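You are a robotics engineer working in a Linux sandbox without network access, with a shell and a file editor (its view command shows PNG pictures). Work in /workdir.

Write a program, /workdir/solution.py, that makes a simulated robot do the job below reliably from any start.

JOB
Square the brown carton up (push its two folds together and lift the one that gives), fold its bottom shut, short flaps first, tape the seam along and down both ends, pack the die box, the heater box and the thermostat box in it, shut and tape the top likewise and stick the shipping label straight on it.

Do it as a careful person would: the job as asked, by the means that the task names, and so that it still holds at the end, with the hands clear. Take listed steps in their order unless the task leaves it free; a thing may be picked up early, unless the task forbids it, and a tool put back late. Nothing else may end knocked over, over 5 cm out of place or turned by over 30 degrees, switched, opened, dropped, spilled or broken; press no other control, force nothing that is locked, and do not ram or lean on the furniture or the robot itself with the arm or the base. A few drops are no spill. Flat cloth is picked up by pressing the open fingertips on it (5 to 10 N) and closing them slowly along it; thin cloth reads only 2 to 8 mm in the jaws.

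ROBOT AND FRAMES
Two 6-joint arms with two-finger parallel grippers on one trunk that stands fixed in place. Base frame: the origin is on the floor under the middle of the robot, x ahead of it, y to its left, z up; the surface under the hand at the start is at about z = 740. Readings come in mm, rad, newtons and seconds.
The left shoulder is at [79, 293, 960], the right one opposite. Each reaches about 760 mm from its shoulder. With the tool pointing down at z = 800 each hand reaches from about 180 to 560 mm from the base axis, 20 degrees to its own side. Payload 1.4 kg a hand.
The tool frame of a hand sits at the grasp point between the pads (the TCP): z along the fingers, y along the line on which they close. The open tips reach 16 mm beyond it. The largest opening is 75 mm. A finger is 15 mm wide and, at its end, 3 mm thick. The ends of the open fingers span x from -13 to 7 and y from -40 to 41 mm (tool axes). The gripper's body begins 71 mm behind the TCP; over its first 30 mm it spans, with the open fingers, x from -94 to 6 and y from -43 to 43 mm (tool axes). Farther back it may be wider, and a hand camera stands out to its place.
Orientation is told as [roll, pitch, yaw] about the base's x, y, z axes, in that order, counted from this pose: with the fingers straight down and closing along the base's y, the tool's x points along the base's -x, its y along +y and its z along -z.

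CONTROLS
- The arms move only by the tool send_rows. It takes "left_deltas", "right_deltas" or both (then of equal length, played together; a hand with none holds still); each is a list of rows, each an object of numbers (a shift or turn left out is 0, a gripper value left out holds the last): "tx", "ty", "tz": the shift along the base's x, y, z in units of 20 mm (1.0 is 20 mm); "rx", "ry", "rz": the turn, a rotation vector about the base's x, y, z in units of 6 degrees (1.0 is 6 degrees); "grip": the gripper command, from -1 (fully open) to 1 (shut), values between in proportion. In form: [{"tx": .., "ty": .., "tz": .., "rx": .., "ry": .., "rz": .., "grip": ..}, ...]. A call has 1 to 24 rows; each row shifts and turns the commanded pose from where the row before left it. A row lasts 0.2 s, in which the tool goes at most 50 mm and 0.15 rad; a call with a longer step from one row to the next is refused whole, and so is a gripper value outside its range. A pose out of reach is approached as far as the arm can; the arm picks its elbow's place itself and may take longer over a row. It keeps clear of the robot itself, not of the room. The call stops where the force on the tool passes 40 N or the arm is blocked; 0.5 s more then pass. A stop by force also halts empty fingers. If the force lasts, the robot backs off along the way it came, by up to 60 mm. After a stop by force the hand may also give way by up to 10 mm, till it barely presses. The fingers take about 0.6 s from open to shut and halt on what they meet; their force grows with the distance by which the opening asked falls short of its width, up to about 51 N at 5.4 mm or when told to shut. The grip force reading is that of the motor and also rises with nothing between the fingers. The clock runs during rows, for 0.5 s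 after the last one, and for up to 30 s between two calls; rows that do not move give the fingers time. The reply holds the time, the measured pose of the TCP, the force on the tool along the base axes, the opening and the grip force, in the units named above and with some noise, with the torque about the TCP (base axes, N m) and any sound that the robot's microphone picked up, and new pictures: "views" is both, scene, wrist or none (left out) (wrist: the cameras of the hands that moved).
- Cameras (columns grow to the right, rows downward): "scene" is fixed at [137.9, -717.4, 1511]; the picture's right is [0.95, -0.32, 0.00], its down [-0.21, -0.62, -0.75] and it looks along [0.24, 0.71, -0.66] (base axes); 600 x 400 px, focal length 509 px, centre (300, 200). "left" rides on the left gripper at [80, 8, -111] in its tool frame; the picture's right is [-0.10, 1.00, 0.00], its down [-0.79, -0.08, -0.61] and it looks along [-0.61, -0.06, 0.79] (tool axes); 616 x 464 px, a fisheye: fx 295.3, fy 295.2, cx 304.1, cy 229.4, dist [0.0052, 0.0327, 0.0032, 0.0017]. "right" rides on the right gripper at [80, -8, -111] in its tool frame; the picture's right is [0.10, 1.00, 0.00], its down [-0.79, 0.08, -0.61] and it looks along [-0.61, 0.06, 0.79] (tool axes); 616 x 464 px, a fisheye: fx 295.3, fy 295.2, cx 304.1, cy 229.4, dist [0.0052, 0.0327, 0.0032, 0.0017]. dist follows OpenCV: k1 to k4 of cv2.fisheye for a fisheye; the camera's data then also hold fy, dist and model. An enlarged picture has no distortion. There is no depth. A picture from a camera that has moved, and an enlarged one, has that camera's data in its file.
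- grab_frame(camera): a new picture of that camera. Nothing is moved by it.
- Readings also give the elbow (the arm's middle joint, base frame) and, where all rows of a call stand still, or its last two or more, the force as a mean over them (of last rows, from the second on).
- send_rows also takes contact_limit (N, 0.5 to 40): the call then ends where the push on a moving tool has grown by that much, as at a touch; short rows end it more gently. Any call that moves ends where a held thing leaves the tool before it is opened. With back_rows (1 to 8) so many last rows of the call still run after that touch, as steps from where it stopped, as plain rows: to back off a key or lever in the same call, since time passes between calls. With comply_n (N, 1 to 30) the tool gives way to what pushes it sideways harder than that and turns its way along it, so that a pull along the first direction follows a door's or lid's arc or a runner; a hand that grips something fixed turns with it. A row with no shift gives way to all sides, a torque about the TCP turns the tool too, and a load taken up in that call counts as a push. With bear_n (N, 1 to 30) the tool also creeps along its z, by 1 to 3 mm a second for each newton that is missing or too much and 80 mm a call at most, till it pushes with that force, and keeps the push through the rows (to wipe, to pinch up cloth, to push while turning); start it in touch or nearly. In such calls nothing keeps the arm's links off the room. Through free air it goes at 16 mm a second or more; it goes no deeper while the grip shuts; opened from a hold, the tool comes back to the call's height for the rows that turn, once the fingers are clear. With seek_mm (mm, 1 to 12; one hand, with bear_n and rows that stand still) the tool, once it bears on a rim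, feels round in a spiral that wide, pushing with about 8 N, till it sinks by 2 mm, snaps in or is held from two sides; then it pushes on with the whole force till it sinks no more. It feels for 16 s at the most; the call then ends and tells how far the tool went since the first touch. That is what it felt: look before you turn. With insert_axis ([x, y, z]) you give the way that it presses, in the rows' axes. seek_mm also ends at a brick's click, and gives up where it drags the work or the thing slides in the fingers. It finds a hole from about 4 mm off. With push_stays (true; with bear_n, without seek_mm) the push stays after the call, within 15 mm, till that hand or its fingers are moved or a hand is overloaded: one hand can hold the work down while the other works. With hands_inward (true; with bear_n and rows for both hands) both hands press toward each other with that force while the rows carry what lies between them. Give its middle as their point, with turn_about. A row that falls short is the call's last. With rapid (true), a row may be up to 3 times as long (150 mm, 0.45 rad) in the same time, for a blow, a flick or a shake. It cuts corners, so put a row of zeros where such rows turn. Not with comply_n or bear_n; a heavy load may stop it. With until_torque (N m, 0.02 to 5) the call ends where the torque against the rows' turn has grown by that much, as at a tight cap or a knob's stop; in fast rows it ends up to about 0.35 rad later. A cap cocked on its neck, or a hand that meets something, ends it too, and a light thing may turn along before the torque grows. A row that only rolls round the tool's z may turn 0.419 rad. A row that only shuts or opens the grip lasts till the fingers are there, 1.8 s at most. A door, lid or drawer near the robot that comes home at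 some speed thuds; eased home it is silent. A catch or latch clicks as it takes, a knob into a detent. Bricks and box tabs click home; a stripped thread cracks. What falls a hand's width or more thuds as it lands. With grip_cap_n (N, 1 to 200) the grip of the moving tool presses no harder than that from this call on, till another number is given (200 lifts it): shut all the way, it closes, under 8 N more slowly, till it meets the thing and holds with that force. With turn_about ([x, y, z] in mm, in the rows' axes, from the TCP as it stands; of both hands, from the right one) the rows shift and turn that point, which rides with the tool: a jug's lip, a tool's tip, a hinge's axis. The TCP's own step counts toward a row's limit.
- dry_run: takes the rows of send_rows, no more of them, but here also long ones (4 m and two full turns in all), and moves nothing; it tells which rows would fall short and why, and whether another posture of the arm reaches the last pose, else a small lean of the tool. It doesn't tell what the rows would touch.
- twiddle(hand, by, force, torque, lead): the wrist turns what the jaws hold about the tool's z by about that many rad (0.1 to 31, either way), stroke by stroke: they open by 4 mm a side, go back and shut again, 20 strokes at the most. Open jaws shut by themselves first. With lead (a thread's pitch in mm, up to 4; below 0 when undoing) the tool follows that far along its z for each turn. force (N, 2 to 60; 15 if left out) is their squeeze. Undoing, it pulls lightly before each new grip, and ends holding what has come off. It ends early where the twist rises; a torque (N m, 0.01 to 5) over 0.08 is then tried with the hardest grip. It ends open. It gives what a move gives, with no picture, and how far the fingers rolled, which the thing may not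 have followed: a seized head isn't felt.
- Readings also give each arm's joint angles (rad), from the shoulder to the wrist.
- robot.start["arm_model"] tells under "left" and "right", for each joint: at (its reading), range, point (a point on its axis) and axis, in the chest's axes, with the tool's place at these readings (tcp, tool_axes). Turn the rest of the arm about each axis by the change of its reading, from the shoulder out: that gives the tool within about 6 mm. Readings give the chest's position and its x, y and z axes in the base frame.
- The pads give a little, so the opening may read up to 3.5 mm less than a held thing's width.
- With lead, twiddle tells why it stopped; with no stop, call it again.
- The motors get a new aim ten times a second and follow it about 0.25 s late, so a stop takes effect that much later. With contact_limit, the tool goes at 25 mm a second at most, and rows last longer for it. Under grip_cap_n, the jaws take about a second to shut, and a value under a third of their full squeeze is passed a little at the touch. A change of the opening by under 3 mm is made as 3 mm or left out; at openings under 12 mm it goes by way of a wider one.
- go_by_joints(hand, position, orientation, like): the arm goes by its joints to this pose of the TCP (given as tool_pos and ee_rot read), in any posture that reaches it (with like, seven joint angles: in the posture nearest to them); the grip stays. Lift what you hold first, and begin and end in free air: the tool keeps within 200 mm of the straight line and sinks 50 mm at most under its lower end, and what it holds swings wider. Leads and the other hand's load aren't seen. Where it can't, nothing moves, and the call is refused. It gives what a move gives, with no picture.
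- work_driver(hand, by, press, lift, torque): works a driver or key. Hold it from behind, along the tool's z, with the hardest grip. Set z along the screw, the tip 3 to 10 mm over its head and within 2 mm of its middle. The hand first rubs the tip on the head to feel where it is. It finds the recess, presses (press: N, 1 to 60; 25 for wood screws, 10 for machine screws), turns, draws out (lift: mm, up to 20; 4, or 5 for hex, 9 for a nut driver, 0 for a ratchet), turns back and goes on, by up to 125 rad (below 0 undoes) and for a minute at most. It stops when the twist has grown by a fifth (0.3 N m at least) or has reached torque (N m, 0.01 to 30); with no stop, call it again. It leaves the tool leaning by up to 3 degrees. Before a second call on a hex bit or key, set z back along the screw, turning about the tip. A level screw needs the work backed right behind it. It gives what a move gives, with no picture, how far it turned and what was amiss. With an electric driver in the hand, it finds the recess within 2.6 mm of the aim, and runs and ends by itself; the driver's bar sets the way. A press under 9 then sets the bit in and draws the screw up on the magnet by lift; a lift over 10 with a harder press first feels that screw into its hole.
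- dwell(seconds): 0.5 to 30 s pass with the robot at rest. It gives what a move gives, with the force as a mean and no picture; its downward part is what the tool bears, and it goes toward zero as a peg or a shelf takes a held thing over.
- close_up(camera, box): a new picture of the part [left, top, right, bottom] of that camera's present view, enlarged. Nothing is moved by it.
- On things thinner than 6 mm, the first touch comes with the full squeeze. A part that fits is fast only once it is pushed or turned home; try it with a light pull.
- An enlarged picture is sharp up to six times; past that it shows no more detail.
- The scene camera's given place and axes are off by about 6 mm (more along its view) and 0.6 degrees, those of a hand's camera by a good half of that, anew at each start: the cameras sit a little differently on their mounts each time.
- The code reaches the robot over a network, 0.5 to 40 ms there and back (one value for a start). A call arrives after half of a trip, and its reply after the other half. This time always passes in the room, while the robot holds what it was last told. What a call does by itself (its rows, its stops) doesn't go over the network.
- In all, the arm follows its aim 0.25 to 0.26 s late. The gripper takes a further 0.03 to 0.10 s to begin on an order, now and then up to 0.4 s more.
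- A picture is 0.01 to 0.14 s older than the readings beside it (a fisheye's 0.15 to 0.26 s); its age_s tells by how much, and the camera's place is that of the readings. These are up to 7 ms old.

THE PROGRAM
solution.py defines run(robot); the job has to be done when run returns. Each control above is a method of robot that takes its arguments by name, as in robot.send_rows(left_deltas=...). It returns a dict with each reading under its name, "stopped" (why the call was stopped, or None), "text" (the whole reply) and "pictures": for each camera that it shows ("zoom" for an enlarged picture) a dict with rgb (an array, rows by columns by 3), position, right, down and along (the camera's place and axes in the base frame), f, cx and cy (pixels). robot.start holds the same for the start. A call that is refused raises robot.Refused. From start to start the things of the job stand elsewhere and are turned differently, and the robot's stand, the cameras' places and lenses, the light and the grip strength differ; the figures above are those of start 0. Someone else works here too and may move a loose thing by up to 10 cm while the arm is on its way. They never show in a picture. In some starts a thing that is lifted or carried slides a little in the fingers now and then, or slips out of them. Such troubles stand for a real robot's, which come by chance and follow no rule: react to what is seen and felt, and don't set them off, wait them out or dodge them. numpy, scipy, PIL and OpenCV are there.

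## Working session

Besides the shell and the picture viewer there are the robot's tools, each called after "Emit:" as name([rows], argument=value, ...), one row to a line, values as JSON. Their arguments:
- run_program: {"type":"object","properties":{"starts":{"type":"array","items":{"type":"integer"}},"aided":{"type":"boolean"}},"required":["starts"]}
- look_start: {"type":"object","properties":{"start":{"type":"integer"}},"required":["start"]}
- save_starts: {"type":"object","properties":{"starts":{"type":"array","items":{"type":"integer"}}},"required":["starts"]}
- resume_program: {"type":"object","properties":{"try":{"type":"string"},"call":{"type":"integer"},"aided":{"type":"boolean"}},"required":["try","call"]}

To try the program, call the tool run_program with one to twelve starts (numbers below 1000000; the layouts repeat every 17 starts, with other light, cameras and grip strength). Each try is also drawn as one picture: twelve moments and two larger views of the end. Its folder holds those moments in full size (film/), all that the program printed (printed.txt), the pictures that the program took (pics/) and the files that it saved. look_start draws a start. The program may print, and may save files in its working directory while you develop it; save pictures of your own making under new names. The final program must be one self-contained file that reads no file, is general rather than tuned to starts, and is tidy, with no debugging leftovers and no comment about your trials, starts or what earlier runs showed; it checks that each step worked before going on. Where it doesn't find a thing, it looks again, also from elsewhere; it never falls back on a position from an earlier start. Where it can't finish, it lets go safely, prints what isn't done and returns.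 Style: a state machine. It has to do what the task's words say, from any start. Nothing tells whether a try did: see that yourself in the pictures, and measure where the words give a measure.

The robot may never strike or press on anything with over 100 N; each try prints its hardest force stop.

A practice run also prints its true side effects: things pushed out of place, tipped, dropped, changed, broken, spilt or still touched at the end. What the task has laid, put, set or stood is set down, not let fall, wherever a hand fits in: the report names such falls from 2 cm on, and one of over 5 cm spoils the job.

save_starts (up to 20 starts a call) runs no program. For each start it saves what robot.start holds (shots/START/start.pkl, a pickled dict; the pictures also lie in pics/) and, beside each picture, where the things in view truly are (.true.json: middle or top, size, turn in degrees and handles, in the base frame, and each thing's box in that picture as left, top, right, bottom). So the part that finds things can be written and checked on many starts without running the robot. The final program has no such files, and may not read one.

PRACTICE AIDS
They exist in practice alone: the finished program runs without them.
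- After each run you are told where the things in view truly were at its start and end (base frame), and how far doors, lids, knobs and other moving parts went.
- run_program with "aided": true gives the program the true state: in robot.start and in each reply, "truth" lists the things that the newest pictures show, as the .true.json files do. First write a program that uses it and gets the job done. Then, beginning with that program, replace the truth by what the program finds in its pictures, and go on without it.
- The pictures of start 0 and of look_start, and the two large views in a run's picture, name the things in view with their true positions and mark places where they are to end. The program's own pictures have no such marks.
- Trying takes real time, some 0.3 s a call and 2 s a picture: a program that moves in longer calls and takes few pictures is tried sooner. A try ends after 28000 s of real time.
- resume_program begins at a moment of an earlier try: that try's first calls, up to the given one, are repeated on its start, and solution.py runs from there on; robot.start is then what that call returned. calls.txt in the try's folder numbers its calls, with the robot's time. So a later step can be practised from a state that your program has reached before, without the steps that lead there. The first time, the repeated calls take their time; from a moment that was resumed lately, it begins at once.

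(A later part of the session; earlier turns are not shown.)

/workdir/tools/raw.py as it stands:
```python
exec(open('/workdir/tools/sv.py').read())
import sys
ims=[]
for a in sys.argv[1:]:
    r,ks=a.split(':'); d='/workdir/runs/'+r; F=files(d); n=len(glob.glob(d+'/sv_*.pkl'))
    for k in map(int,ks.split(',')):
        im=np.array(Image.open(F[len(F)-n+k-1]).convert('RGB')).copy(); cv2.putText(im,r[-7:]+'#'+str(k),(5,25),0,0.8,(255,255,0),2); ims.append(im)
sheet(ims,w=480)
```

View /tmp/m.png

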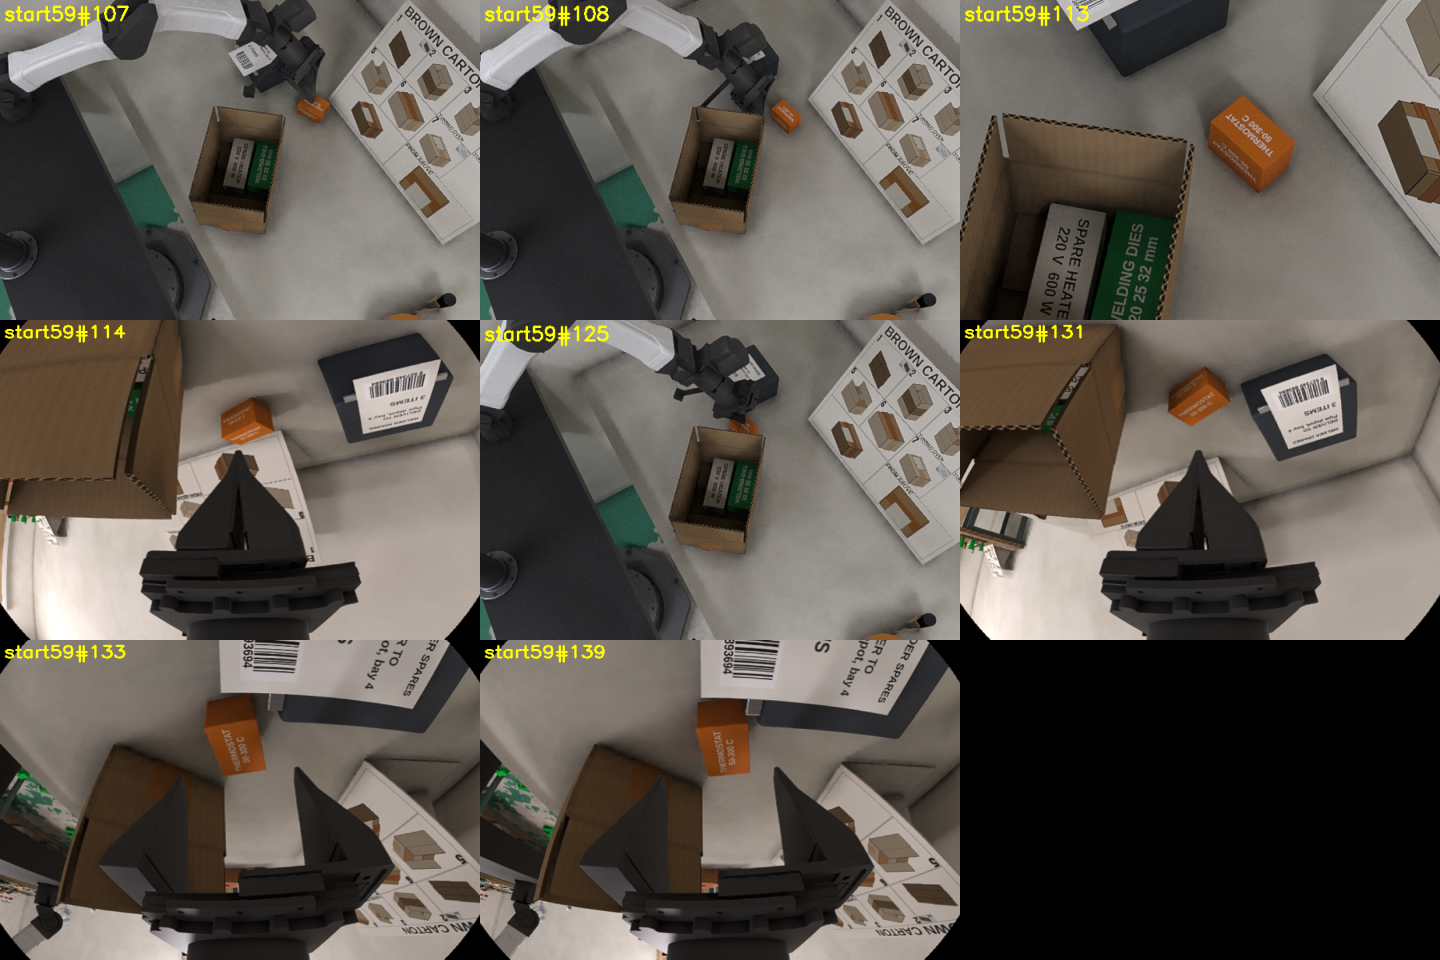

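```bash
cd /workdir; sed -n 600,665p src/h_job.py; sed -n 150,260p src/g_skill.py
```

```text
    def ready_box(self):
        """Lays the next box so that it can be taken for packing; if need be the carton makes way for that, or another box goes first."""
        name = self.order[len(self.packed)]
        if not self.move_box(name, self.packing_room(), 5):
            self.turn_carton(-90, self.bench - V(0, 45))
            if not self.move_box(name, self.packing_room(), 5):
                self.order.append(self.order.pop(len(self.packed)))
        return 'find_box'

    def pack(self):
        """Packs the next box: the long ones side by side at one end, the small one at the other."""
        rig, name = self.rig, self.order[len(self.packed)]
        box = self.things[name]
        self.turn_carton(PACKING, self.packing_place)
        self.stand_aside(RIGHT)
        grip, worth = self.best_grip(LEFT, name, packing_grips(name), box.x)
        expect(worth > -50 or self.rate_grips(LEFT, name, [grip], box.x)[0] > -3, f'no way to take the {name}', 'ready_box')
        self.take(LEFT, name, grip)
        _, a, w, lean = LANES[name]

        def goal(*where, **how):
            origin, axes = self.lane(name)(*where)
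            axes = axes @ rz(180*(grip.R[0, 0] < 0))
            return Goal(origin + axes @ grip.at, axes @ grip.R, point=TCP, **how)

        def midway(up, **how):
            """As upright as the arm allows, with the hand midway between the long flaps."""
            slant = high - (182 - up)/14
            return goal(a - 15, min(1.4*slant, 22) + aside, up, slant, **how)
        grip, aside = self.held[LEFT][1], 0
        for high in range(10, 41, 3):
            if self.space.rate(LEFT, midway(182).at, midway(182).R, TCP) > 10:
                break
        self.space.approach(left=midway(182))
        self.sight.recheck('carton', LEFT, 'scene', tolerance=25)
        self.feel_grip(LEFT)
        way = []
        for _ in range(3):
            rig.move(left=midway(182), settle=3)
            if self.lower(LEFT, [midway(up, push=TOUCH) for up in (125, 103, 86, 70)]) < 10:
                way = [goal(a, w, 50, lean), midway(70)]
                rig.move(left=way[0], speed=100, settle=3)
                if self.lower(LEFT, [goal(a, w, up, lean, push=TOUCH) for up in (33, 22, 13)]) < (12 if self.tries < 4 else 40):
                    self.packed.append(name)
                    self.let_go(LEFT, grip.width + 7)
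                break
            aside += math.copysign(8, rig.lag(LEFT) @ toward(PACKING + 90))
        rig.move(left=[*way, midway(182)], speed=120)
        expect(name in self.packed, f"the {name} doesn't go in")
        return 'find_box'

    def pinch(self, pitch, back, up=0, **how):
        """The jaws at the label's free end on the feeder."""
        feeder = self.things['label feeder']
        along = feeder.axes[:, 1]
        return Goal(feeder.place - (47 + back)*along + (75 + up)*EZ, jaws(along, pitch, *self.label_hold), **how)

    def label_place(self):
        """The middle of the label on the carton, beside the seam as on the leaflet, and the way along it."""
        along = toward(wrap(self.carton.x[2] + 75, 180) - 75)
        return self.carton.top + 27*cross(along, EZ), along

    def laying(self, slope, back=0, up=0, off=0, **how):
        """The jaws while the label's far end lies on the carton, and the rest of it slopes up to them."""
        middle, along = self.label_place()
        return Goal(middle + off + (57 - back)*along - 101*(cosd(slope)*along - sind(slope)*EZ) + up*EZ, jaws(along, 32, *self.label_hold), **how)
            states, sides, _ = self.way_for_carton(target + last*0.7*np.clip(miss, -12, 12))
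            last = len(sides) == 6
            height = TABLE if carton.flat else carton.middle()[2] + 18
            path = [(V(x, y, height), wrap(yaw + 90*sides[0])) for x, y, yaw in states[:6]]
            lifted = [(middle + (11 if carton.flat else 4)*EZ, a) for middle, a in path]
            how = (70, 5 if sides[0] % 2 else 8, RIGHT if sides[0] == 2 else LEFT) if carton.flat else (90, 6)
            strides = [path[:1] + lifted, lifted[-1:], [lifted[-1], path[-1]]] if self.packed else [[path[0], *lifted, path[-1]]]
            self.clamp(strides, carton.reach()[sides[0] % 2] + carton.flat, *how)
            carton.x[:3] = states[5]
        raise Trouble("the carton doesn't go where it should")

    def turn_carton(self, degrees, place=None):
        """Slides the standing carton to its place, with either end toward this heading."""
        yaw = self.carton.x[2]
        self.shift_carton(V(*(self.bench if place is None else place), yaw + wrap(degrees - yaw, 180)))

    def roll_carton(self, before, height, place, form, *others):
        """Rolls the carton a quarter turn away from the robot, into another form, and sets it down at a place.

        It is lifted by a point on its ends, so far before its middle and at this height, and swings round by its own weight.
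        While both ends are open it would shear if it hung free, so then an edge stays on the table."""
        carton = self.carton
        carton.x[2] = a = wrap(carton.x[2] + 90, 180) - 90
        ahead, lying = toward(a + 90), carton.form.lying
        at = carton.place - before*ahead + height*EZ + lying*(height - 72)/tand(carton.x[3])*toward(a)
        beyond = before + (74 if not lying else 52 if carton.form.lower_shut else 121)
        clear, short, early = (18, 10, 0) if form.lower_shut else (8, 24, 25)
        end = on_table(place) + (height - early - (74 if lying else 121))*ahead + (beyond - 1)*EZ
        top = end*FLAT + (TABLE + math.hypot(beyond, height) + clear)*EZ - short*ahead
        path = [(at + s*(top - at), a) for s in np.linspace(0, 1, 4)] + [(top + s*(end - top) + lift*EZ, a) for s, lift in ((0.5, 0), (1, 0), (1, -1))]
        carton.forms = [carton.form, form, *others]
        try:
            self.clamp([path[:4], path[4:]], 104, 100, 5)
            carton.x[:2], carton.form = place, form
        finally:
            carton.x[3], carton.doubt[3] = 90 if form.lower_shut else carton.x[3], 3 if form.lower_shut else 12
            self.lose_sight((carton.x[:2] + place)/2, (220, 300, 176))

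    def lose_sight(self, place, size):
        """Till the carton is seen again, the arms keep out of all the room that it may take up."""
        self.space.things['carton'] = bulk(V(*place[:2], self.carton.x[2]), size)

    def fold(self, flap, path, rest, remedy=None):
        """One hand pushes a flap in about its crease, while the other keeps the carton from sliding; it springs back to rest.

        The path gives the fingertips' way inward and upward from the crease, and the slope and strength of their push.
        Too weak a push would slide down the flap and too strong a one over its edge, so it is suited to the flap on the way.
        The other hand stays behind the far wall; for the last flap it holds the far one down, lest the short ones jam between them."""
        rig, carton, last = self.rig, self.carton, flap == 3
        crease, inward = carton.crease(flap)
        h, a = (LEFT if inward[1] < 0 else RIGHT), heading(inward)
        across = (carton.LONG, carton.SHORT)[flap > 1] + carton.CARD
        above, before, *way, stay = self.HOLDING if last else self.BACKING

        def spot(d, z, far=False):
            return crease + (across - d if far else d)*inward + z*EZ + 30*far*last*cross(EZ, inward)
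        form, carton.form = carton.form, carton.form.folded(120, *range(flap - last, flap + 1))
        try:
            pusher = rz(a) @ self.lean(h, (22, 30, 14), [(spot(*step[:2]), a) for step in [(-25, 90), *path]])
            holder = rz(a + 180) @ self.lean(OTHER[h], (25, 33, 17), [(spot(*step[:2], True), a + 180) for step in (above, stay)])
        finally:
            carton.form = form

        def go(*steps, **how):
            rig.move(**{h: [Goal(spot(d, z), pusher, 0, push) for (d, z, push), _ in steps],
                        OTHER[h]: [Goal(spot(d, z, True), holder, 0, push) for _, (d, z, push) in steps]}, **how)

        def push(step, more=0):
            d, z, slope, force = step
            force = force*np.clip((slope - form.flaps[flap] + 5)/25, 0, 1) + more
            return (d, z, force*(cosd(slope)*inward - sind(slope)*EZ)), (*stay[:2], (0.3*last - 0.7)*force*cosd(slope)*inward - stay[2]*EZ)

        def behind(step):
            """How far the fingertips are short of their way inward, measured from the other hand."""
            return step[0] + (rig.where(OTHER[h]) - rig.where(h)) @ inward - across + stay[0] - 2
        self.space.approach(**{h: Goal(spot(-25, 90), pusher, 0), OTHER[h]: Goal(spot(*above, True), holder, 0)})
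        self.sight.recheck('carton', *HANDS)
        crease = carton.crease(flap)[0]
        go(((-22, 57, None), (*before, None)), settle=3)
        carton.forms = [form.folded(angle, flap) for angle in (rest, 0, rest/2)]
        go(*[((-12, 57, TOUCH), (d, z, -force*EZ)) for d, z, force in (*way, stay)], *map(push, path[:3]), speed=60)
        more = 0
        for done, step in zip(path[2:-3], path[3:-2]):
            more += 0.1*np.clip(behind(done), -15, 15)
            go(push(step, more), speed=60)
        expect(behind(path[-3]) < 27, "the flap doesn't give", remedy)
        go(*map(push, path[-2:]), speed=60, hold=10*(flap > 1))
        expect(norm(rig.lag(h)) < 20 and abs(behind(path[-1])) < 17, "the flap doesn't go down", remedy)
        go(((50, 22, TOUCH), (*(way or [stay])[-1][:2], TOUCH)), ((35, 55, TOUCH), (*before, TOUCH)), speed=80)
        go(((25, 90, None), (*above, None)))
        carton.form, carton.forms = carton.forms[0], []

    def rate_grips(self, h, name, grips, x):
        """How well a thing in this state can be taken with each grip."""
        at, R = (np.array([getattr(grip, part) for grip in grips]) for part in ('at', 'R'))
        at, R, gaps = on_table(x) + at @ rz(x[2]).T, rz(x[2]) @ R, np.array([grip.opening for grip in grips])
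        rate = np.zeros(len(grips))
        for gap in set(gaps):
            k = gaps == gap
            rate[k] = np.min([self.space.rate(h, at[k] - back*R[k, :, 2], R[k], TCP, gap=gap, without=[name]) for back in (0, 35, 70)], 0)
        return rate

    def grasp(self, h, name, grip):
        rig, arm, thing = self.rig, self.rig.arm[h], self.things[name]
        self.space.approach(**{h: grip.goal(thing.x, back=70, gap=grip.opening)})
        self.sight.recheck(name, h)
        rig.move(**{h: grip.goal(thing.x, back=30)}, settle=2)
        rig.move(**{h: grip.goal(thing.x, push=TOUCH)}, speed=80)
        if norm(rig.lag(h, TCP)) > 7:
            rig.steer(h, [], TCP)
            rig.move(**{h: grip.goal(thing.x, push=TOUCH)})
```

```bash
cd /workdir; sed -n 260,346p src/g_skill.py; grep -n -A14 "class Thing" src/c_things.py; grep -n -A8 "def variants" src/c_things.py
```

```text
            rig.move(**{h: grip.goal(thing.x, push=TOUCH)})
        expect(norm(rig.lag(h, TCP)) < 13, f"the hand doesn't get down to the {name}")
        rig.move(**{h: Goal(gap=0, push=TOUCH)}, hold=7, cap=grip.squeeze)
        if not -6 < rig.gap(h) - grip.width < 4:
            rig.move(**{h: Goal(gap=grip.opening, push=TOUCH)}, hold=3, cap=200)
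            raise Trouble(f"the {name} isn't in the fingers")
        off = grip.R.T @ (thing.axes.T @ (rig.where(h, TCP) - thing.place) - grip.at)
        grip = grip.moved(grip.R @ (off*V(1, 0, 1)))
        balls = thing.balls()
        arm.held = np.column_stack([(balls[:, :3] - grip.at) @ grip.R, balls[:, 3]])
        arm.load = thing.weight, arm.held[:, :3].mean(0)
        self.held[h] = name, grip
        del self.space.things[name]

    def take(self, h, name, grip):
        self.grasp(h, name, grip)
        self.rig.move(**{h: self.held[h][1].goal(self.things[name].x, up=25)}, speed=100)

    def feel_grip(self, h):
        name, grip = self.held[h]
        expect(self.rig.gap(h) > grip.width - 8, f'the {name} has slipped out of the fingers')
        return name, grip

    def check_grip(self, h, form, *cameras):
        """Looks how a held thing sits in the fingers by now."""
        name, grip = self.feel_grip(h)
        tcp, R = self.rig.pose(h)
        axes = R @ grip.R.T
        seen = self.sight.check_hold(h, form, tcp - axes @ grip.at, axes, (5, 1.5, 5, 0.7, 5, 0.7), *cameras)
        if seen is not None:
            origin, axes = seen
            self.held[h] = name, Grip(axes.T @ (tcp - origin), axes.T @ R, grip.width, grip.opening, grip.squeeze)

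    def lower(self, h, goals):
        """Takes what a hand holds down through these goals, till it bears on something; returns how far above the last it is."""
        rig = self.rig
        free = rig.force(h)[2]
        for k, goal in enumerate(goals + goals[-1:]*3):
            if k >= len(goals):
                if rig.lag(h, TCP)[2] < 4:
                    break
                rig.steer(h, [EX, EY], TCP, 0.8)
            rig.move(**{h: goal}, speed=50)
            if rig.force(h)[2] - free > 9 and rig.lag(h, TCP)[2] > 3:
                break
        self.feel_grip(h)
        return (rig.where(h, TCP) - goals[-1].at)[2]

    def let_go(self, h, gap):
        name, _ = self.held.pop(h)
        arm = self.rig.arm[h]
        arm.held, arm.load = np.zeros((0, 4)), None
        self.rig.move(**{h: Goal(gap=gap, push=TOUCH)}, hold=3, cap=200)
        return name

    def put(self, h, x):
        """Sets what a hand holds down on the table."""
        grip = self.held[h][1]
        self.space.approach(**{h: grip.goal(x, up=42)})
        self.rig.move(**{h: grip.goal(x, up=34)}, settle=3)
        self.lower(h, [grip.goal(x, up=up, push=TOUCH) for up in (20, 8, -2)])
        self.leave(h, x)

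    def leave(self, h, x):
        name, grip = self.held[h]
        self.things[name].x, self.space.things[name] = x, self.things[name]
        self.let_go(h, grip.opening)
        self.rig.move(**{h: grip.goal(x, back=70)})

    def back_off(self):
        """Takes both hands off whatever they touch; what they have lost is noted as lying about."""
        for h, (name, grip) in list(self.held.items()):
            if self.rig.gap(h) < grip.width - 8:
                self.space.things[self.let_go(h, grip.opening)] = self.things[name]
                self.things[name].forms = fallen_forms(name)
        goals = {}
        for h in HANDS:
            at, R = self.rig.where(h), self.rig.wanted(h)[1]
            away = unit((at - self.carton.place)*FLAT)
            ways = np.array([at + far*unit(way) for far in (100, 70, 35, 10) for way in (-R[:, 2], EZ - R[:, 2], EZ, EZ + away, EZ - unit(at*EY))])
            q, margin = self.rig.arm[h].solve(ways - R @ TIP, np.array([R]*len(ways)))
            worth = np.minimum(np.minimum(margin, self.space.room({h: q})), 15) - 0.7*np.arange(len(ways))
            goals[h] = [Goal(at, push=TOUCH), Goal(ways[np.argmax(worth)])]
        self.rig.move(**goals, speed=100)
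        self.rig.realign()


24:class Thing:
25-    """Something that rests on the table. Its state x is its place, its heading and what else may vary, each with a doubt.
26-
27-    Its form is a list of blocks; where that is in doubt, forms lists those it may have. It looks the same after a turn by period;
28-    enough is the share of its edges that a picture has to show, and gloss the share that its shine may hide."""
29-
30-    def __init__(self, form, period=360, enough=0.5, doubt=(15, 15, 10), weight=2.4, gloss=0.0):
31-        self.form, self.forms, self.period, self.enough, self.weight, self.gloss = form, [], period, enough, weight, gloss
32-        self.doubt, self.x = V(*doubt), np.zeros(len(doubt))
33-
34-    @property
35-    def place(self):
36-        return on_table(self.x)
37-
38-    @property
50:    def variants(self):
51-        return [(form, self.x) for form in self.forms or [self.form]]
52-
53-    def blocks(self, x=None):
54-        x = self.x if x is None else x
55-        return [part.placed(on_table(x), rz(x[2])) for part in self.form]
56-
57-    def corners(self, x=None):
58-        return np.vstack([block.corners() for block in self.blocks(x)])
--
107:    def variants(self):
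108-        return [(form, np.concatenate([x[:3], [skew], x[4:]])) for form, x in super().variants() for skew in self.skews or [x[3]]]
109-
110-    def adopt(self, x):
111-        self.x = x*(np.arange(len(x)) < 4)
112-
113-    def middle(self, x=None):
114-        """The middle of the walls."""
115-        x = self.x if x is None else x
```

```bash
cd /workdir; grep -n -E "===|TROUBLE|STOP" runs/119_start64/log.txt | cut -c1-200; tail -50 runs/119_start64/log.txt | cut -c1-220
```

```text
1:=== survey call 0 t0
16:=== ready_gun call 14 t20
41:=== ready_gun call 36 t56
44:=== make_room call 37 t56
57:TROUBLE the left hand was stopped: stopped in row 3 (left hand): the held thing left the tool; the commanded pose is now the measured one ['make_room:1954', 'move_box:1938', 'take:1553', 'move:2431
58:=== make_room call 46 t71
81:=== make_room call 66 t104
96:TROUBLE the left hand was stopped: stopped in row 1 (left hand): the held thing left the tool; the commanded pose is now the measured one ['make_room:1954', 'move_box:1940', 'put:1595', 'approach:7
97:=== make_room call 77 t122
122:=== make_room call 100 t161
123:=== square_up call 100 t161
175:=== square_up call 147 t248
178:=== stand_up call 148 t248
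197:=== fold_short_flap call 163 t272
229:=== fold_short_flap call 190 t307
244:=== crease_short_flaps call 202 t326
257:=== fold_long_flap call 213 t363
289:=== fold_long_flap call 240 t403
309:=== tape_end call 257 t427
330:TROUBLE the right hand was stopped: stopped in row 15 (right hand): the held thing left the tool; the commanded pose is now the measured one ['tape_end:2141', 'approach:744', 'travel:729', 'move:2
331:=== ready_gun call 273 t454
371:=== ready_gun call 310 t547
400:=== ready_gun call 336 t575
415:TROUBLE no free way for the right arm ['ready_gun:1850', 'bring_gun:1840', 'move_gun:1829', 'put:1595', 'approach:744', 'travel:733']
416:=== ready_gun call 348 t593
418:TROUBLE no free way for the right arm ['recover:1724', 'put:1595', 'approach:744', 'travel:733']
419:=== ready_gun call 349 t608
421:TROUBLE no free way for the right arm ['recover:1724', 'put:1595', 'approach:744', 'travel:733']
422:=== ready_gun call 350 t613
424:TROUBLE no free way for the right arm ['recover:1724', 'put:1595', 'approach:744', 'travel:733']
425:=== ready_gun call 351 t619
427:TROUBLE no free way for the right arm ['recover:1724', 'put:1595', 'approach:744', 'travel:733']
428:=== ready_gun call 352 t625
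[317] pic#79 scene C[358,-151,861]y-42t90 fb=53 kb=50 rb=88
[318] t564 drag:1769<<genexpr>:1820<move_gun:1820<bring | r [ 538 -285 806] e[-3.9 0.7 -2.2] r1 F[4 0 0] g0
[319] pic#80 scene C[358,-151,861]y-42t90 fb=53 kb=50 lb=88 rb=88
[320] t565 drag:1769<<genexpr>:1820<move_gun:1820<bring | r [ 547 -286 812] e[ 4.6 -0.2 4.1] r1 F[ 0 0 -1] g0
[321] pic#81 scene C[358,-151,861]y-42t90 fb=53 kb=50 lb=88 rb=88
[321] t565 drag:1769<<genexpr>:1820<move_gun:1820<bring | r [ 547 -286 812] e[ 4.6 -0.2 4.1] r1 F[ 0 0 -1] g0
[322] pic#82 scene C[358,-151,861]y-42t90 fb=53 kb=50 lb=88 rb=88
[323] t567 drag:1770<<genexpr>:1820<move_gun:1820<bring | r [ 541 -286 801] e[-1.2 -0 8.5] r0 F[ 0 -1 9] g0
[324] pic#83 scene C[358,-151,861]y-42t90 fb=53 kb=50 lb=88 rb=88
[325] t568 press:1326<drag:1771<<genexpr>:1820<move_gun | r [ 540 -287 801] e[-1.7 -0.8 7.5] r0 F[-1 -1 14] g0
[326] pic#84 scene C[358,-151,861]y-42t90 fb=53 kb=50 lb=88 rb=88
[327] t569 press:1329<drag:1771<<genexpr>:1820<move_gun | r [ 541 -287 802] e[-1 -1 1.1] r0 F[-3 1 2] g0
[328] pic#85 scene C[358,-151,861]y-42t90 fb=53 kb=50 lb=88 rb=88
[329] t570 press:1326<drag:1771<<genexpr>:1820<move_gun | r [ 541 -287 802] e[-1 -1 1.2] r0 F[-3 2 2] g0
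[330] pic#86 scene C[358,-151,861]y-42t90 fb=53 kb=50 lb=88 rb=88
[331] t571 press:1329<drag:1771<<genexpr>:1820<move_gun | r [ 541 -287 802] e[-1.1 -1 0.1] r0 F[-2 0 1] g0
[332] pic#87 scene C[358,-151,861]y-42t90 fb=53 kb=50 lb=88 rb=88
[333] t574 drag:1772<<genexpr>:1820<move_gun:1820<bring | r [ 465 -286 801] e[-1.7 -0.1 -1 ] r0 F[6 0 8] g0
[334] pic#88 scene C[314,-113,861]y-47t90 fb=53 kb=50 lb=88 rb=88
[335] t575 drag:1774<<genexpr>:1820<move_gun:1820<bring | r [ 465 -285 846] e[-2.3 1.2 -5.6] r1 F[-0 1 -2] g0
[336] pic#89 scene C[314,-113,861]y-47t90 fb=53 kb=50 lb=88 rb=88
=== ready_gun call 336 t575
[337] pic#90 scene C[314,-113,861]y-47t90 fb=53 kb=50 lb=88 rb=88
   LOCATE tape gun x=[ 504. -302.  140.] err=[ 0.4 -5.2  0.2]
[338] t582 grasp:1531<take:1552<move_gun:1824<bring_gun | r [ 557 -319 824] e[0.9 2.7 5.9] r1 F[-6 0 -1] g0
[339] t583 grasp:1531<take:1552<move_gun:1824<bring_gun | r [ 555 -322 818] e[-1.1 -0.2 -0 ] r0 F[-6 -0 1] g52
[340] pic#91 right C[314,-113,861]y-47t90 fb=53 kb=50 lb=88 lw=88 rb=88
   RECHECK tape gun x=[ 507. -302.  140.] err=[ 2.7 -5.2 -0.1] m1.06 s0.20 n148
[342] t585 grasp:1533<take:1552<move_gun:1824<bring_gun | r [ 563 -325 789] e[ 1.2 -0.3 -5.2] r0 F[ 5 -1 -0] g52
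[343] t586 grasp:1533<take:1552<move_gun:1824<bring_gun | r [ 558 -325 790] e[-4.2 -0.1 -5 ] r1 F[ 2 -1 -1] g52
[344] t587 grasp:1533<take:1552<move_gun:1824<bring_gun | r [ 558 -324 790] e[-3.6 0.1 -4.7] r1 F[ 0 -1 -0] g52
[344] t587 grasp:1533<take:1552<move_gun:1824<bring_gun | r [ 558 -324 790] e[-3.6 0.1 -4.7] r1 F[ 0 -1 -0] g52
[345] t588 grasp:1534<take:1552<move_gun:1824<bring_gun | r [ 574 -327 776] e[ 8 0.4 11.4] r2 F[-4 2 1] g52
[346] t589 grasp:1537<take:1552<move_gun:1824<bring_gun | r [ 571 -328 768] e[ 5.1 -0.5 2.9] r1 F[-2 0 0] g52
[347] t592 grasp:1539<take:1552<move_gun:1824<bring_gun | r [ 573 -331 752] e[ 5.5 -1.5 3.1] r1 F[-2 2 4] g22
[348] t593 take:1553<move_gun:1824<bring_gun:1840<ready | r [ 567 -331 781] e[ -2.8 0.5 -11.9] r1 F[-4 1 -5] g22
TROUBLE no free way for the right arm ['ready_gun:1850', 'bring_gun:1840', 'move_gun:1829', 'put:1595', 'approach:744', 'travel:733']
=== ready_gun call 348 t593
[349] t608 back_off:1620<recover:1721 | l [ 340 295 1195] e[ 5.6 5.5 -5.2] r3 F[ 0 0 -2] g0 | r [ 556 -321 863] e[ 0.4 -0 -0.9] r0 F[ 0 0 -6] g22
TROUBLE no free way for the right arm ['recover:1724', 'put:1595', 'approach:744', 'travel:733']
=== ready_gun call 349 t608
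[350] t613 back_off:1620<recover:1721 MARGIN1 | l [ 334 294 1200] e[ 1.3 -0.3 -1.4] r0 F[ 2 -0 -2] g0 | r [ 557 -320 872] e[ 2.3 0.2 -0.9] r0 F[-0 -0 -4] g22
TROUBLE no free way for the right arm ['recover:1724', 'put:1595', 'approach:744', 'travel:733']
=== ready_gun call 350 t613
[351] t619 back_off:1620<recover:1721 MARGIN-20 | l [ 327 294 1207] e[ 0.4 -0.1 0.2] r0 F[-0 1 -3] g0 | r [ 570 -317 884] e[ -9.2 -0.3 -22.6] r4 F[ 3 -0 -4] g22
TROUBLE no free way for the right arm ['recover:1724', 'put:1595', 'approach:744', 'travel:733']
=== ready_gun call 351 t619
[352] t625 back_off:1620<recover:1721 MARGIN-19 | l [ 322 292 1212] e[ 2.8 -1.8 -1.5] r1 F[ 0 1 -3] g0 | r [ 567 -306 957] e[-15.9 -0.6 -29.7] r7 F[ 4 -0 -4] g22
TROUBLE no free way for the right arm ['recover:1724', 'put:1595', 'approach:744', 'travel:733']
=== ready_gun call 352 t625
```

```bash
cd /workdir; sed -n 325,372p runs/119_start64/log.txt | cut -c1-170; sed -n 1,145p src/d_space.py
```

```text
[270] t446 grasp:1539<take:1552<tape_end:2128 | r [ 468 -546 752] e[ 0.6 -0.8 0.7] r0 F[-3 2 4] g22
[271] t447 take:1553<tape_end:2128 | r [ 457 -548 777] e[ -4.1 3.9 -13.5] r1 F[ 2 -4 -7] g22
[272] t450 tape_end:2141 | l [385 -80 990] e[-1 1.3 1 ] r0 F[-0 -1 1] g0
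[273] TEXT ['heard: thud', 'stopped in row 15 (right hand): the held thing left the tool; the commanded pose is now the measured one']
[273] t454 tape_end:2141 | r [ 566 -373 1024] e[0 0 0] r0 F[ 1 0 -1] g0
TROUBLE the right hand was stopped: stopped in row 15 (right hand): the held thing left the tool; the commanded pose is now the measured one ['tape_end:2141', 'approach:7
=== ready_gun call 273 t454
[274] t455 let_go:1589<back_off:1610<recover:1721 | r [ 551 -368 1042] e[-15.1 4.9 18 ] r3 F[-1 0 -3] g52
[275] t458 back_off:1620<recover:1721 | l [ 354 -42 1090] e[10.5 -3.3 18.4] r4 F[ 1 0 -2] g0 | r [ 464 -392 1130] e[-19.7 7.9 21.2] r3 F[ 1 1 -1] g52
   REALIGN {'right'}
[277] pic#57 scene C[374,-166,861]y-45t90 fb=53 kb=50 lb=88 lw=88 rb=88
[278] pic#58 scene C[374,-166,861]y-45t90 fb=53 kb=50 lb=88 lw=88 rb=88
[279] t475 peek:1203<seek:1235<find_gun:1832<ready_gun: | r [ 498 -442 939] e[-0.5 1.9 18.3] r2 F[-0 -0 1] g52
[280] pic#59 right C[374,-166,861]y-45t90 fb=53 kb=50 lb=88 lw=88 rb=88
[281] pic#60 right C[374,-166,861]y-45t90 fb=53 kb=50 lb=88 lw=88 rb=88
[282] t491 peek:1203<seek:1235<find_gun:1832<ready_gun: | r [ 409 -416 984] e[-0.8 -1.1 -0.2] r1 F[ 3 -0 1] g52
[283] pic#61 right C[374,-166,861]y-45t90 fb=53 kb=50 lb=88 lw=88 rb=88
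[284] t501 make_way:775<look_round:1208<seek:1235<find_ | l [ 346 288 1198] e[ 6.3 -8.1 11.6] r2 F[ 1 -1 2] g0 | r [ 336 -542 1170] e[ 0.5 -2.2 15.4] r2 F[ 0 1 -1] g52
[285] pic#62 scene C[374,-166,861]y-45t90
   LOCATE tape gun x=[ 633. -302.  138.] err=?
[286] t533 drag:1767<<genexpr>:1820<move_gun:1820<bring | r [ 599 -284 846] e[-0.1 0.6 3.2] r0 F[-4 -0 0] g0
[287] pic#63 scene C[374,-166,861]y-45t90 fb=53 kb=50 rb=88
[288] pic#64 right C[374,-166,861]y-45t90 fb=53 kb=50 lb=88 rb=88
   RECHECK tape gun x=[ 633. -303.  139.] err=[ 1.3 -3.5  0.5] m0.85 s1.00 n142
[290] t535 drag:1769<<genexpr>:1820<move_gun:1820<bring | r [ 609 -284 813] e[9.7 0.8 5.4] r2 F[-4 0 0] g0
[291] pic#65 scene C[374,-166,861]y-45t90 fb=53 kb=50 lb=88 rb=88
[292] t536 drag:1769<<genexpr>:1820<move_gun:1820<bring | r [ 596 -285 803] e[-3 -0.1 -4.8] r0 F[3 0 3] g0
[293] pic#66 scene C[374,-166,861]y-45t90 fb=53 kb=50 lb=88 rb=88
[294] t537 drag:1769<<genexpr>:1820<move_gun:1820<bring | r [ 599 -285 807] e[-0.3 -0.5 -0.5] r0 F[-2 -1 -1] g0
[295] pic#67 scene C[374,-166,861]y-45t90 fb=53 kb=50 lb=88 rb=88
[295] t537 drag:1769<<genexpr>:1820<move_gun:1820<bring | r [ 599 -285 807] e[-0.3 -0.5 -0.5] r0 F[-2 -1 -1] g0
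[296] pic#68 scene C[374,-166,861]y-45t90 fb=53 kb=50 lb=88 rb=88
[297] t539 drag:1770<<genexpr>:1820<move_gun:1820<bring | r [ 601 -285 803] e[1.5 0.2 9.8] r1 F[-3 -1 8] g0
[298] pic#69 scene C[374,-166,861]y-45t90 fb=53 kb=50 lb=88 rb=88
[299] t540 press:1326<drag:1771<<genexpr>:1820<move_gun | r [ 600 -285 801] e[0.4 0.1 8.4] r1 F[-3 -1 16] g0
[300] pic#70 scene C[374,-166,861]y-45t90 fb=53 kb=50 lb=88 rb=88
[301] t541 press:1329<drag:1771<<genexpr>:1820<move_gun | r [ 599 -285 803] e[-0.4 0.4 1.4] r0 F[-2 0 3] g0
[302] pic#71 scene C[374,-166,861]y-45t90 fb=53 kb=50 lb=88 rb=88
[303] t542 press:1326<drag:1771<<genexpr>:1820<move_gun | r [ 599 -284 803] e[-0.5 0.5 1.4] r0 F[-2 0 2] g0
[304] pic#72 scene C[374,-166,861]y-45t90 fb=53 kb=50 lb=88 rb=88
[305] t543 press:1329<drag:1771<<genexpr>:1820<move_gun | r [ 598 -285 803] e[-1 0.1 0.1] r0 F[-2 -1 2] g0
[306] pic#73 scene C[374,-166,861]y-45t90 fb=53 kb=50 lb=88 rb=88
[307] t545 drag:1772<<genexpr>:1820<move_gun:1820<bring | r [ 527 -286 798] e[ 2.4 -1.1 -4.9] r1 F[ 5 -0 4] g0
[308] pic#74 scene C[358,-151,861]y-42t90 fb=53 kb=50 lb=88 rb=88
[309] t547 drag:1774<<genexpr>:1820<move_gun:1820<bring | r [ 523 -286 845] e[-1.4 -0.9 -8.5] r1 F[-0 -1 -2] g0
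[310] pic#75 scene C[358,-151,861]y-42t90 fb=53 kb=50 lb=88 lw=88 rb=88
=== ready_gun call 310 t547
[311] pic#76 scene C[358,-151,861]y-42t90 fb=53 kb=50 lb=88 lw=88 rb=88
# ---------------------------------------------------------------- free space

class Space:
    """Plans the arms' ways among the things that are known."""

    def __init__(self, rig):
        self.rig, self.arm, self.things = rig, rig.arm, {}
        chest = V(*rig.now['chest position'])
        self.body = [Block(chest - 390*EZ, (392, 1100, 600)), Block(chest - 260*EZ, (216, 1000, 600))]
        self.room_parts = [Block((500, 0, TABLE - 200), (2000, 3000, 400))]
        self.random = np.random.default_rng(0)

    @contextlib.contextmanager
    def supposing(self, changes):
        """For a while other things stand in for the named ones; None takes one away."""
        before = self.things
        self.things = {name: thing for name, thing in (before | changes).items() if thing}
        try:
            yield
        finally:
            self.things = before

    def blocks(self, without=()):
        return [block for name, thing in self.things.items() if name not in without for block in thing.blocks()]

    def distance(self, points, without=()):
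        """From each point to the nearest thing."""
        return np.min([block.distance(points) for block in self.blocks(without)], 0)

    def clearance(self, h, q, gap=None, without=(), touching=(), tips=True):
        """Least distance from an arm in these postures to the things, the table and the robot's body.

        The things without are left out; those that it is touching don't count for the fingers, nor does anything for loose tips."""
        centres, radii = self.arm[h].spheres(q, gap)
        body = [Block(block.centre, 2*(block.half + self.rig.berth)) for block in self.body]
        parts = [(body, slice(7 - Arm.LINKS)), (self.blocks([*without, *touching]) + self.room_parts, slice(0 if tips else Arm.TIPS, None)),
                 ([block for name in touching for block in self.things[name].blocks()], slice(Arm.FINGERS, None))]
        return np.min([(block.distance(centres[..., balls, :]) - radii[balls]).min(-1) for blocks, balls in parts for block in blocks], 0)

    def apart(self, left, right, gaps=(None, None)):
        """Least distance between the arms in these postures."""
        (a, ra), (b, rb) = self.arm[LEFT].spheres(left, gaps[0]), self.arm[RIGHT].spheres(right, gaps[1])
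        square = dot(a, a)[..., :, None] + dot(b, b)[..., None, :] - 2*a @ np.swapaxes(b, -1, -2)
        return (np.sqrt(np.maximum(square, 0)) - ra[:, None] - rb).min((-1, -2))

    def room(self, moving, gap=None):
        """Clearance of the moving arms, also from each other."""
        q = {h: moving.get(h, self.arm[h].q) for h in HANDS}
        least = self.apart(q[LEFT], q[RIGHT]) - 25
        for h in moving:
            least = np.minimum(least, self.clearance(h, q[h]))
        return least

    def free(self, start, end, need):
        """Is the straight way by the joints clear? Near its ends less room will do."""
        n = 2 + int(max(np.abs(end[h] - start[h]).max() for h in end)/0.05)
        s = np.linspace(0, 1, n)
        room = self.room({h: start[h] + s[:, None]*(end[h] - start[h]) for h in end})
        steps = np.arange(n)
        return bool((room >= np.minimum(need, np.minimum(room[0] + 3*steps, room[-1] + 3*steps[::-1]) - 2)).all())

    def route(self, h, end):
        """Postures that lead one arm to a posture: straight, by one other, or along trees of ways that grow from both ends."""
        arm, random = self.arm[h], self.random
        start = arm.q
        lifted = np.array([arm.solve(p + up*EZ, R)[0] for p, R in map(arm.pose, (start, end)) for up in (50, 100, 160, 230)])

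        def link(ways, via, need):
            return next(([*way, via] for way in ways if self.free({h: way[-1]}, {h: via}, need)), [])
        for need, rounds in (25, 2), (12, 4), (4, 5):
            if link([[start]], end, need):
                return [end]
            trees = [[start]], [[end]]
            for grown in range(rounds):
                a, b = (random.choice([way[-1] for way in tree], 600) for tree in trees)
                vias = a + random.uniform(-0.2, 1.2, (600, 1)).clip(0, 1)*(b - a) + random.normal(size=(600, 6))*random.uniform(0.1, 0.5, (600, 1))
                vias = np.vstack([lifted, sorted(vias, key=lambda q: norm(q - start) + norm(q - end))]) if grown < 2 else vias
                vias = vias[arm.margin(vias) > min(10, need)]
                for via in vias[self.room({h: vias}) > need + 10][:80]:
                    there, onward = links = [link(tree[:1] + sorted(tree[1:], key=lambda way: norm(way[-1] - via))[:2*grown], via, need)
                                             for tree in trees]
                    if there and onward:
                        return there[1:] + onward[-2::-1]
                    for tree, way in zip(trees, links):
                        tree += [way]*bool(way)
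        return None

    def travel(self, gaps={}, **ends):
        """Takes the named arms to these postures: together if that is clear, else one by one."""
        ends = {h: q for h, q in ends.items() if np.abs(q - self.arm[h].q).max() > 0.005 or h in gaps}
        if ends and self.free({h: self.arm[h].q for h in ends}, ends, 25):
            return self.rig.move(**{h: Goal(q=q, gap=gaps.get(h)) for h, q in ends.items()})
        while ends:
            for h in ends:
                way = self.route(h, ends[h]) if self.room({h: ends[h]}) > -15 else None
                if way is not None:
                    self.rig.move(**{h: [Goal(q=q, gap=gaps.get(h)) for q in way]})
                    del ends[h]
                    break
            else:
                raise Trouble(f"no free way for the {' or '.join(ends)} arm")

    def rate(self, h, at, R, point=TIP, **how):
        """How well poses are reached: the lesser of the joints' margin (degrees) and the clearance (mm)."""
        q, margin = self.arm[h].solve(at - R @ point, R)
        return np.minimum(margin, self.clearance(h, q, **how) + 5)

    def approach(self, **goals):
        """Takes the named hands to goals in free air; the jaws shut on the way, but open only there."""
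        gaps = {h: goal.gap for h, goal in goals.items() if goal.gap is not None}
        wider = {h: Goal(gap=gaps.pop(h)) for h in list(gaps) if gaps[h] > self.arm[h].gap + 3}
        self.travel(gaps, **{h: self.posture(h, goal.at, goal.R, goal.point) for h, goal in goals.items()})
        if wider:
            self.rig.move(**wider, hold=1)

    def posture(self, h, at, R, point=TIP):
        q, margin = self.arm[h].solve(at - R @ point, R)
        if margin < -5:
            raise Trouble(f'out of reach for the {h} arm')
        return q

    def hiding(self, h, q, eye, points):
        """The share of these points that an arm hides from a camera."""
        centres, radii = self.arm[h].spheres(q)
        sight, offset = unit(points - eye), centres - eye
        along = offset @ sight.T
        hit = (dot(offset, offset)[..., None] - along**2 < (radii[:, None] + 8)**2) & (along < np.linalg.norm(points - eye, axis=1))
        return hit.any(-2).mean(-1)

    def make_way(self, eye, points, hands=HANDS, berth=0):
        """Takes the arms out of a camera's sight of these points, and at least a berth away from them."""
        ends = {}
        for h in hands:
            arm = self.arm[h]
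            turns = (0, 20) if h == LEFT else (-100, -80, -60, -40, -20, 0, 20)
            q = np.radians([(turn, lift, bend, np.clip(pitch - lift - bend, -70, 70), 90, 0) for turn in turns
                            for lift in (-40, -20, 0, 20) for bend in (60, 80, 100, 120) for pitch in (120, 160)])
            q[:, 5] = np.clip(arm.q[5], -0.8, 0.8)
            q = np.vstack([arm.q, q])
            near = np.linalg.norm((arm.spheres(q)[0] - points.mean(0))*FLAT, axis=-1).min(1) < berth
            cost = np.abs(q - arm.q).max(1) + 12*self.hiding(h, q, eye, points) + 10*near
            ends[h] = q[np.argmin(cost + 20*((self.room({h: q}) < 30) | (arm.margin(q) < 8)))]
        self.travel(**ends)
```

```bash
cd /workdir; ls runs/119_start64 | head -50; python tools/raw.py 119_start64:63,66,79,88,90,91; cat tools/sv.py
```

```text
calls.txt
ck_0000_survey.pkl
ck_0014_ready_gun.pkl
ck_0036_ready_gun.pkl
ck_0037_make_room.pkl
ck_0046_make_room.pkl
ck_0066_make_room.pkl
ck_0077_make_room.pkl
ck_0100_make_room.pkl
ck_0100_square_up.pkl
ck_0147_square_up.pkl
ck_0148_stand_up.pkl
ck_0163_fold_short_flap.pkl
ck_0190_fold_short_flap.pkl
ck_0202_crease_short_flaps.pkl
ck_0213_fold_long_flap.pkl
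ck_0240_fold_long_flap.pkl
ck_0257_tape_end.pkl
ck_0273_ready_gun.pkl
ck_0310_ready_gun.pkl
ck_0336_ready_gun.pkl
ck_0348_ready_gun.pkl
ck_0349_ready_gun.pkl
ck_0350_ready_gun.pkl
ck_0351_ready_gun.pkl
ck_0352_ready_gun.pkl
film
film.png
log.txt
off.txt
pics
printed.txt
solution.py
sv_001.pkl
sv_002.pkl
sv_003.pkl
sv_004.pkl
sv_005.pkl
sv_006.pkl
sv_007.pkl
sv_008.pkl
sv_009.pkl
sv_010.pkl
sv_011.pkl
sv_012.pkl
sv_013.pkl
sv_014.pkl
sv_015.pkl
sv_016.pkl
sv_017.pkl
# exec this; then job,view=shot('runs/064_start7',k); draw(view,blocks,out)
import glob, json, os
from PIL import Image
exec(''.join(open(f).read() for f in sorted(glob.glob('/workdir/src/[a-y]_*.py')))+open('/workdir/src/dev.py').read())
ROBOT=None
def pic(f):
    d=json.load(open(f[:-4]+'.json')); d['rgb']=np.array(Image.open(f).convert('RGB')); return d
def unpack(f):
    r=Up(io.BytesIO(zlib.decompress(open(f,'rb').read()))).load(); r[0].sight.wide.grey=np.zeros((400,600)); return r
def files(d): return [f for f in sorted(glob.glob(d+'/pics/*.png'),key=lambda f:(int(os.path.basename(f).split('_')[0]),f)) if not os.path.basename(f).startswith('000')]
def shot(d,k):
    job,cam,kw=unpack(f'{d}/sv_{k:03d}.pkl'); F=files(d); n=len(glob.glob(d+'/sv_*.pkl')); f=F[len(F)-n+k-1]
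    return job,Sight0.view(job.sight,cam,pic(f),**kw)
def draw(view,blocks,out=None,paint=None):
    im=np.clip(view.rgb*170,0,255) if paint is None else np.dstack([np.clip(view.paint(paint),0,1)*255]*3)
    im=(im*(0.55+0.45*view.whole[...,None])).astype(np.uint8).copy()
    o=view.outline(blocks) if blocks else None
    if o is not None:
        a,b,sh,n,p=o; uv=view.project(np.vstack([k.corners() for k in blocks])); at=uv[a]+sh[:,None]*(uv[b]-uv[a])
        off,clear,sight=view.edges(at,n,p,5)
        for q,f,c,s in zip(at,off,clear,sight): cv2.circle(im,(round(q[0]),round(q[1])),1,(0,255,0) if c>0.3 and abs(f)<2.5 else (255,0,0) if s else (0,120,255),-1)
    if out: Image.fromarray(im).save(out)
    return im
def sheet(ims,out='/tmp/m.png',cols=3,w=520):
    ims=[cv2.resize(i,(w,w*2//3),interpolation=cv2.INTER_AREA) for i in ims]; ims+=[0*ims[0]]*(-len(ims)%cols)
    Image.fromarray(np.vstack([np.hstack(ims[i:i+cols]) for i in range(0,len(ims),cols)])).save(out)
def log(*a): pass
```

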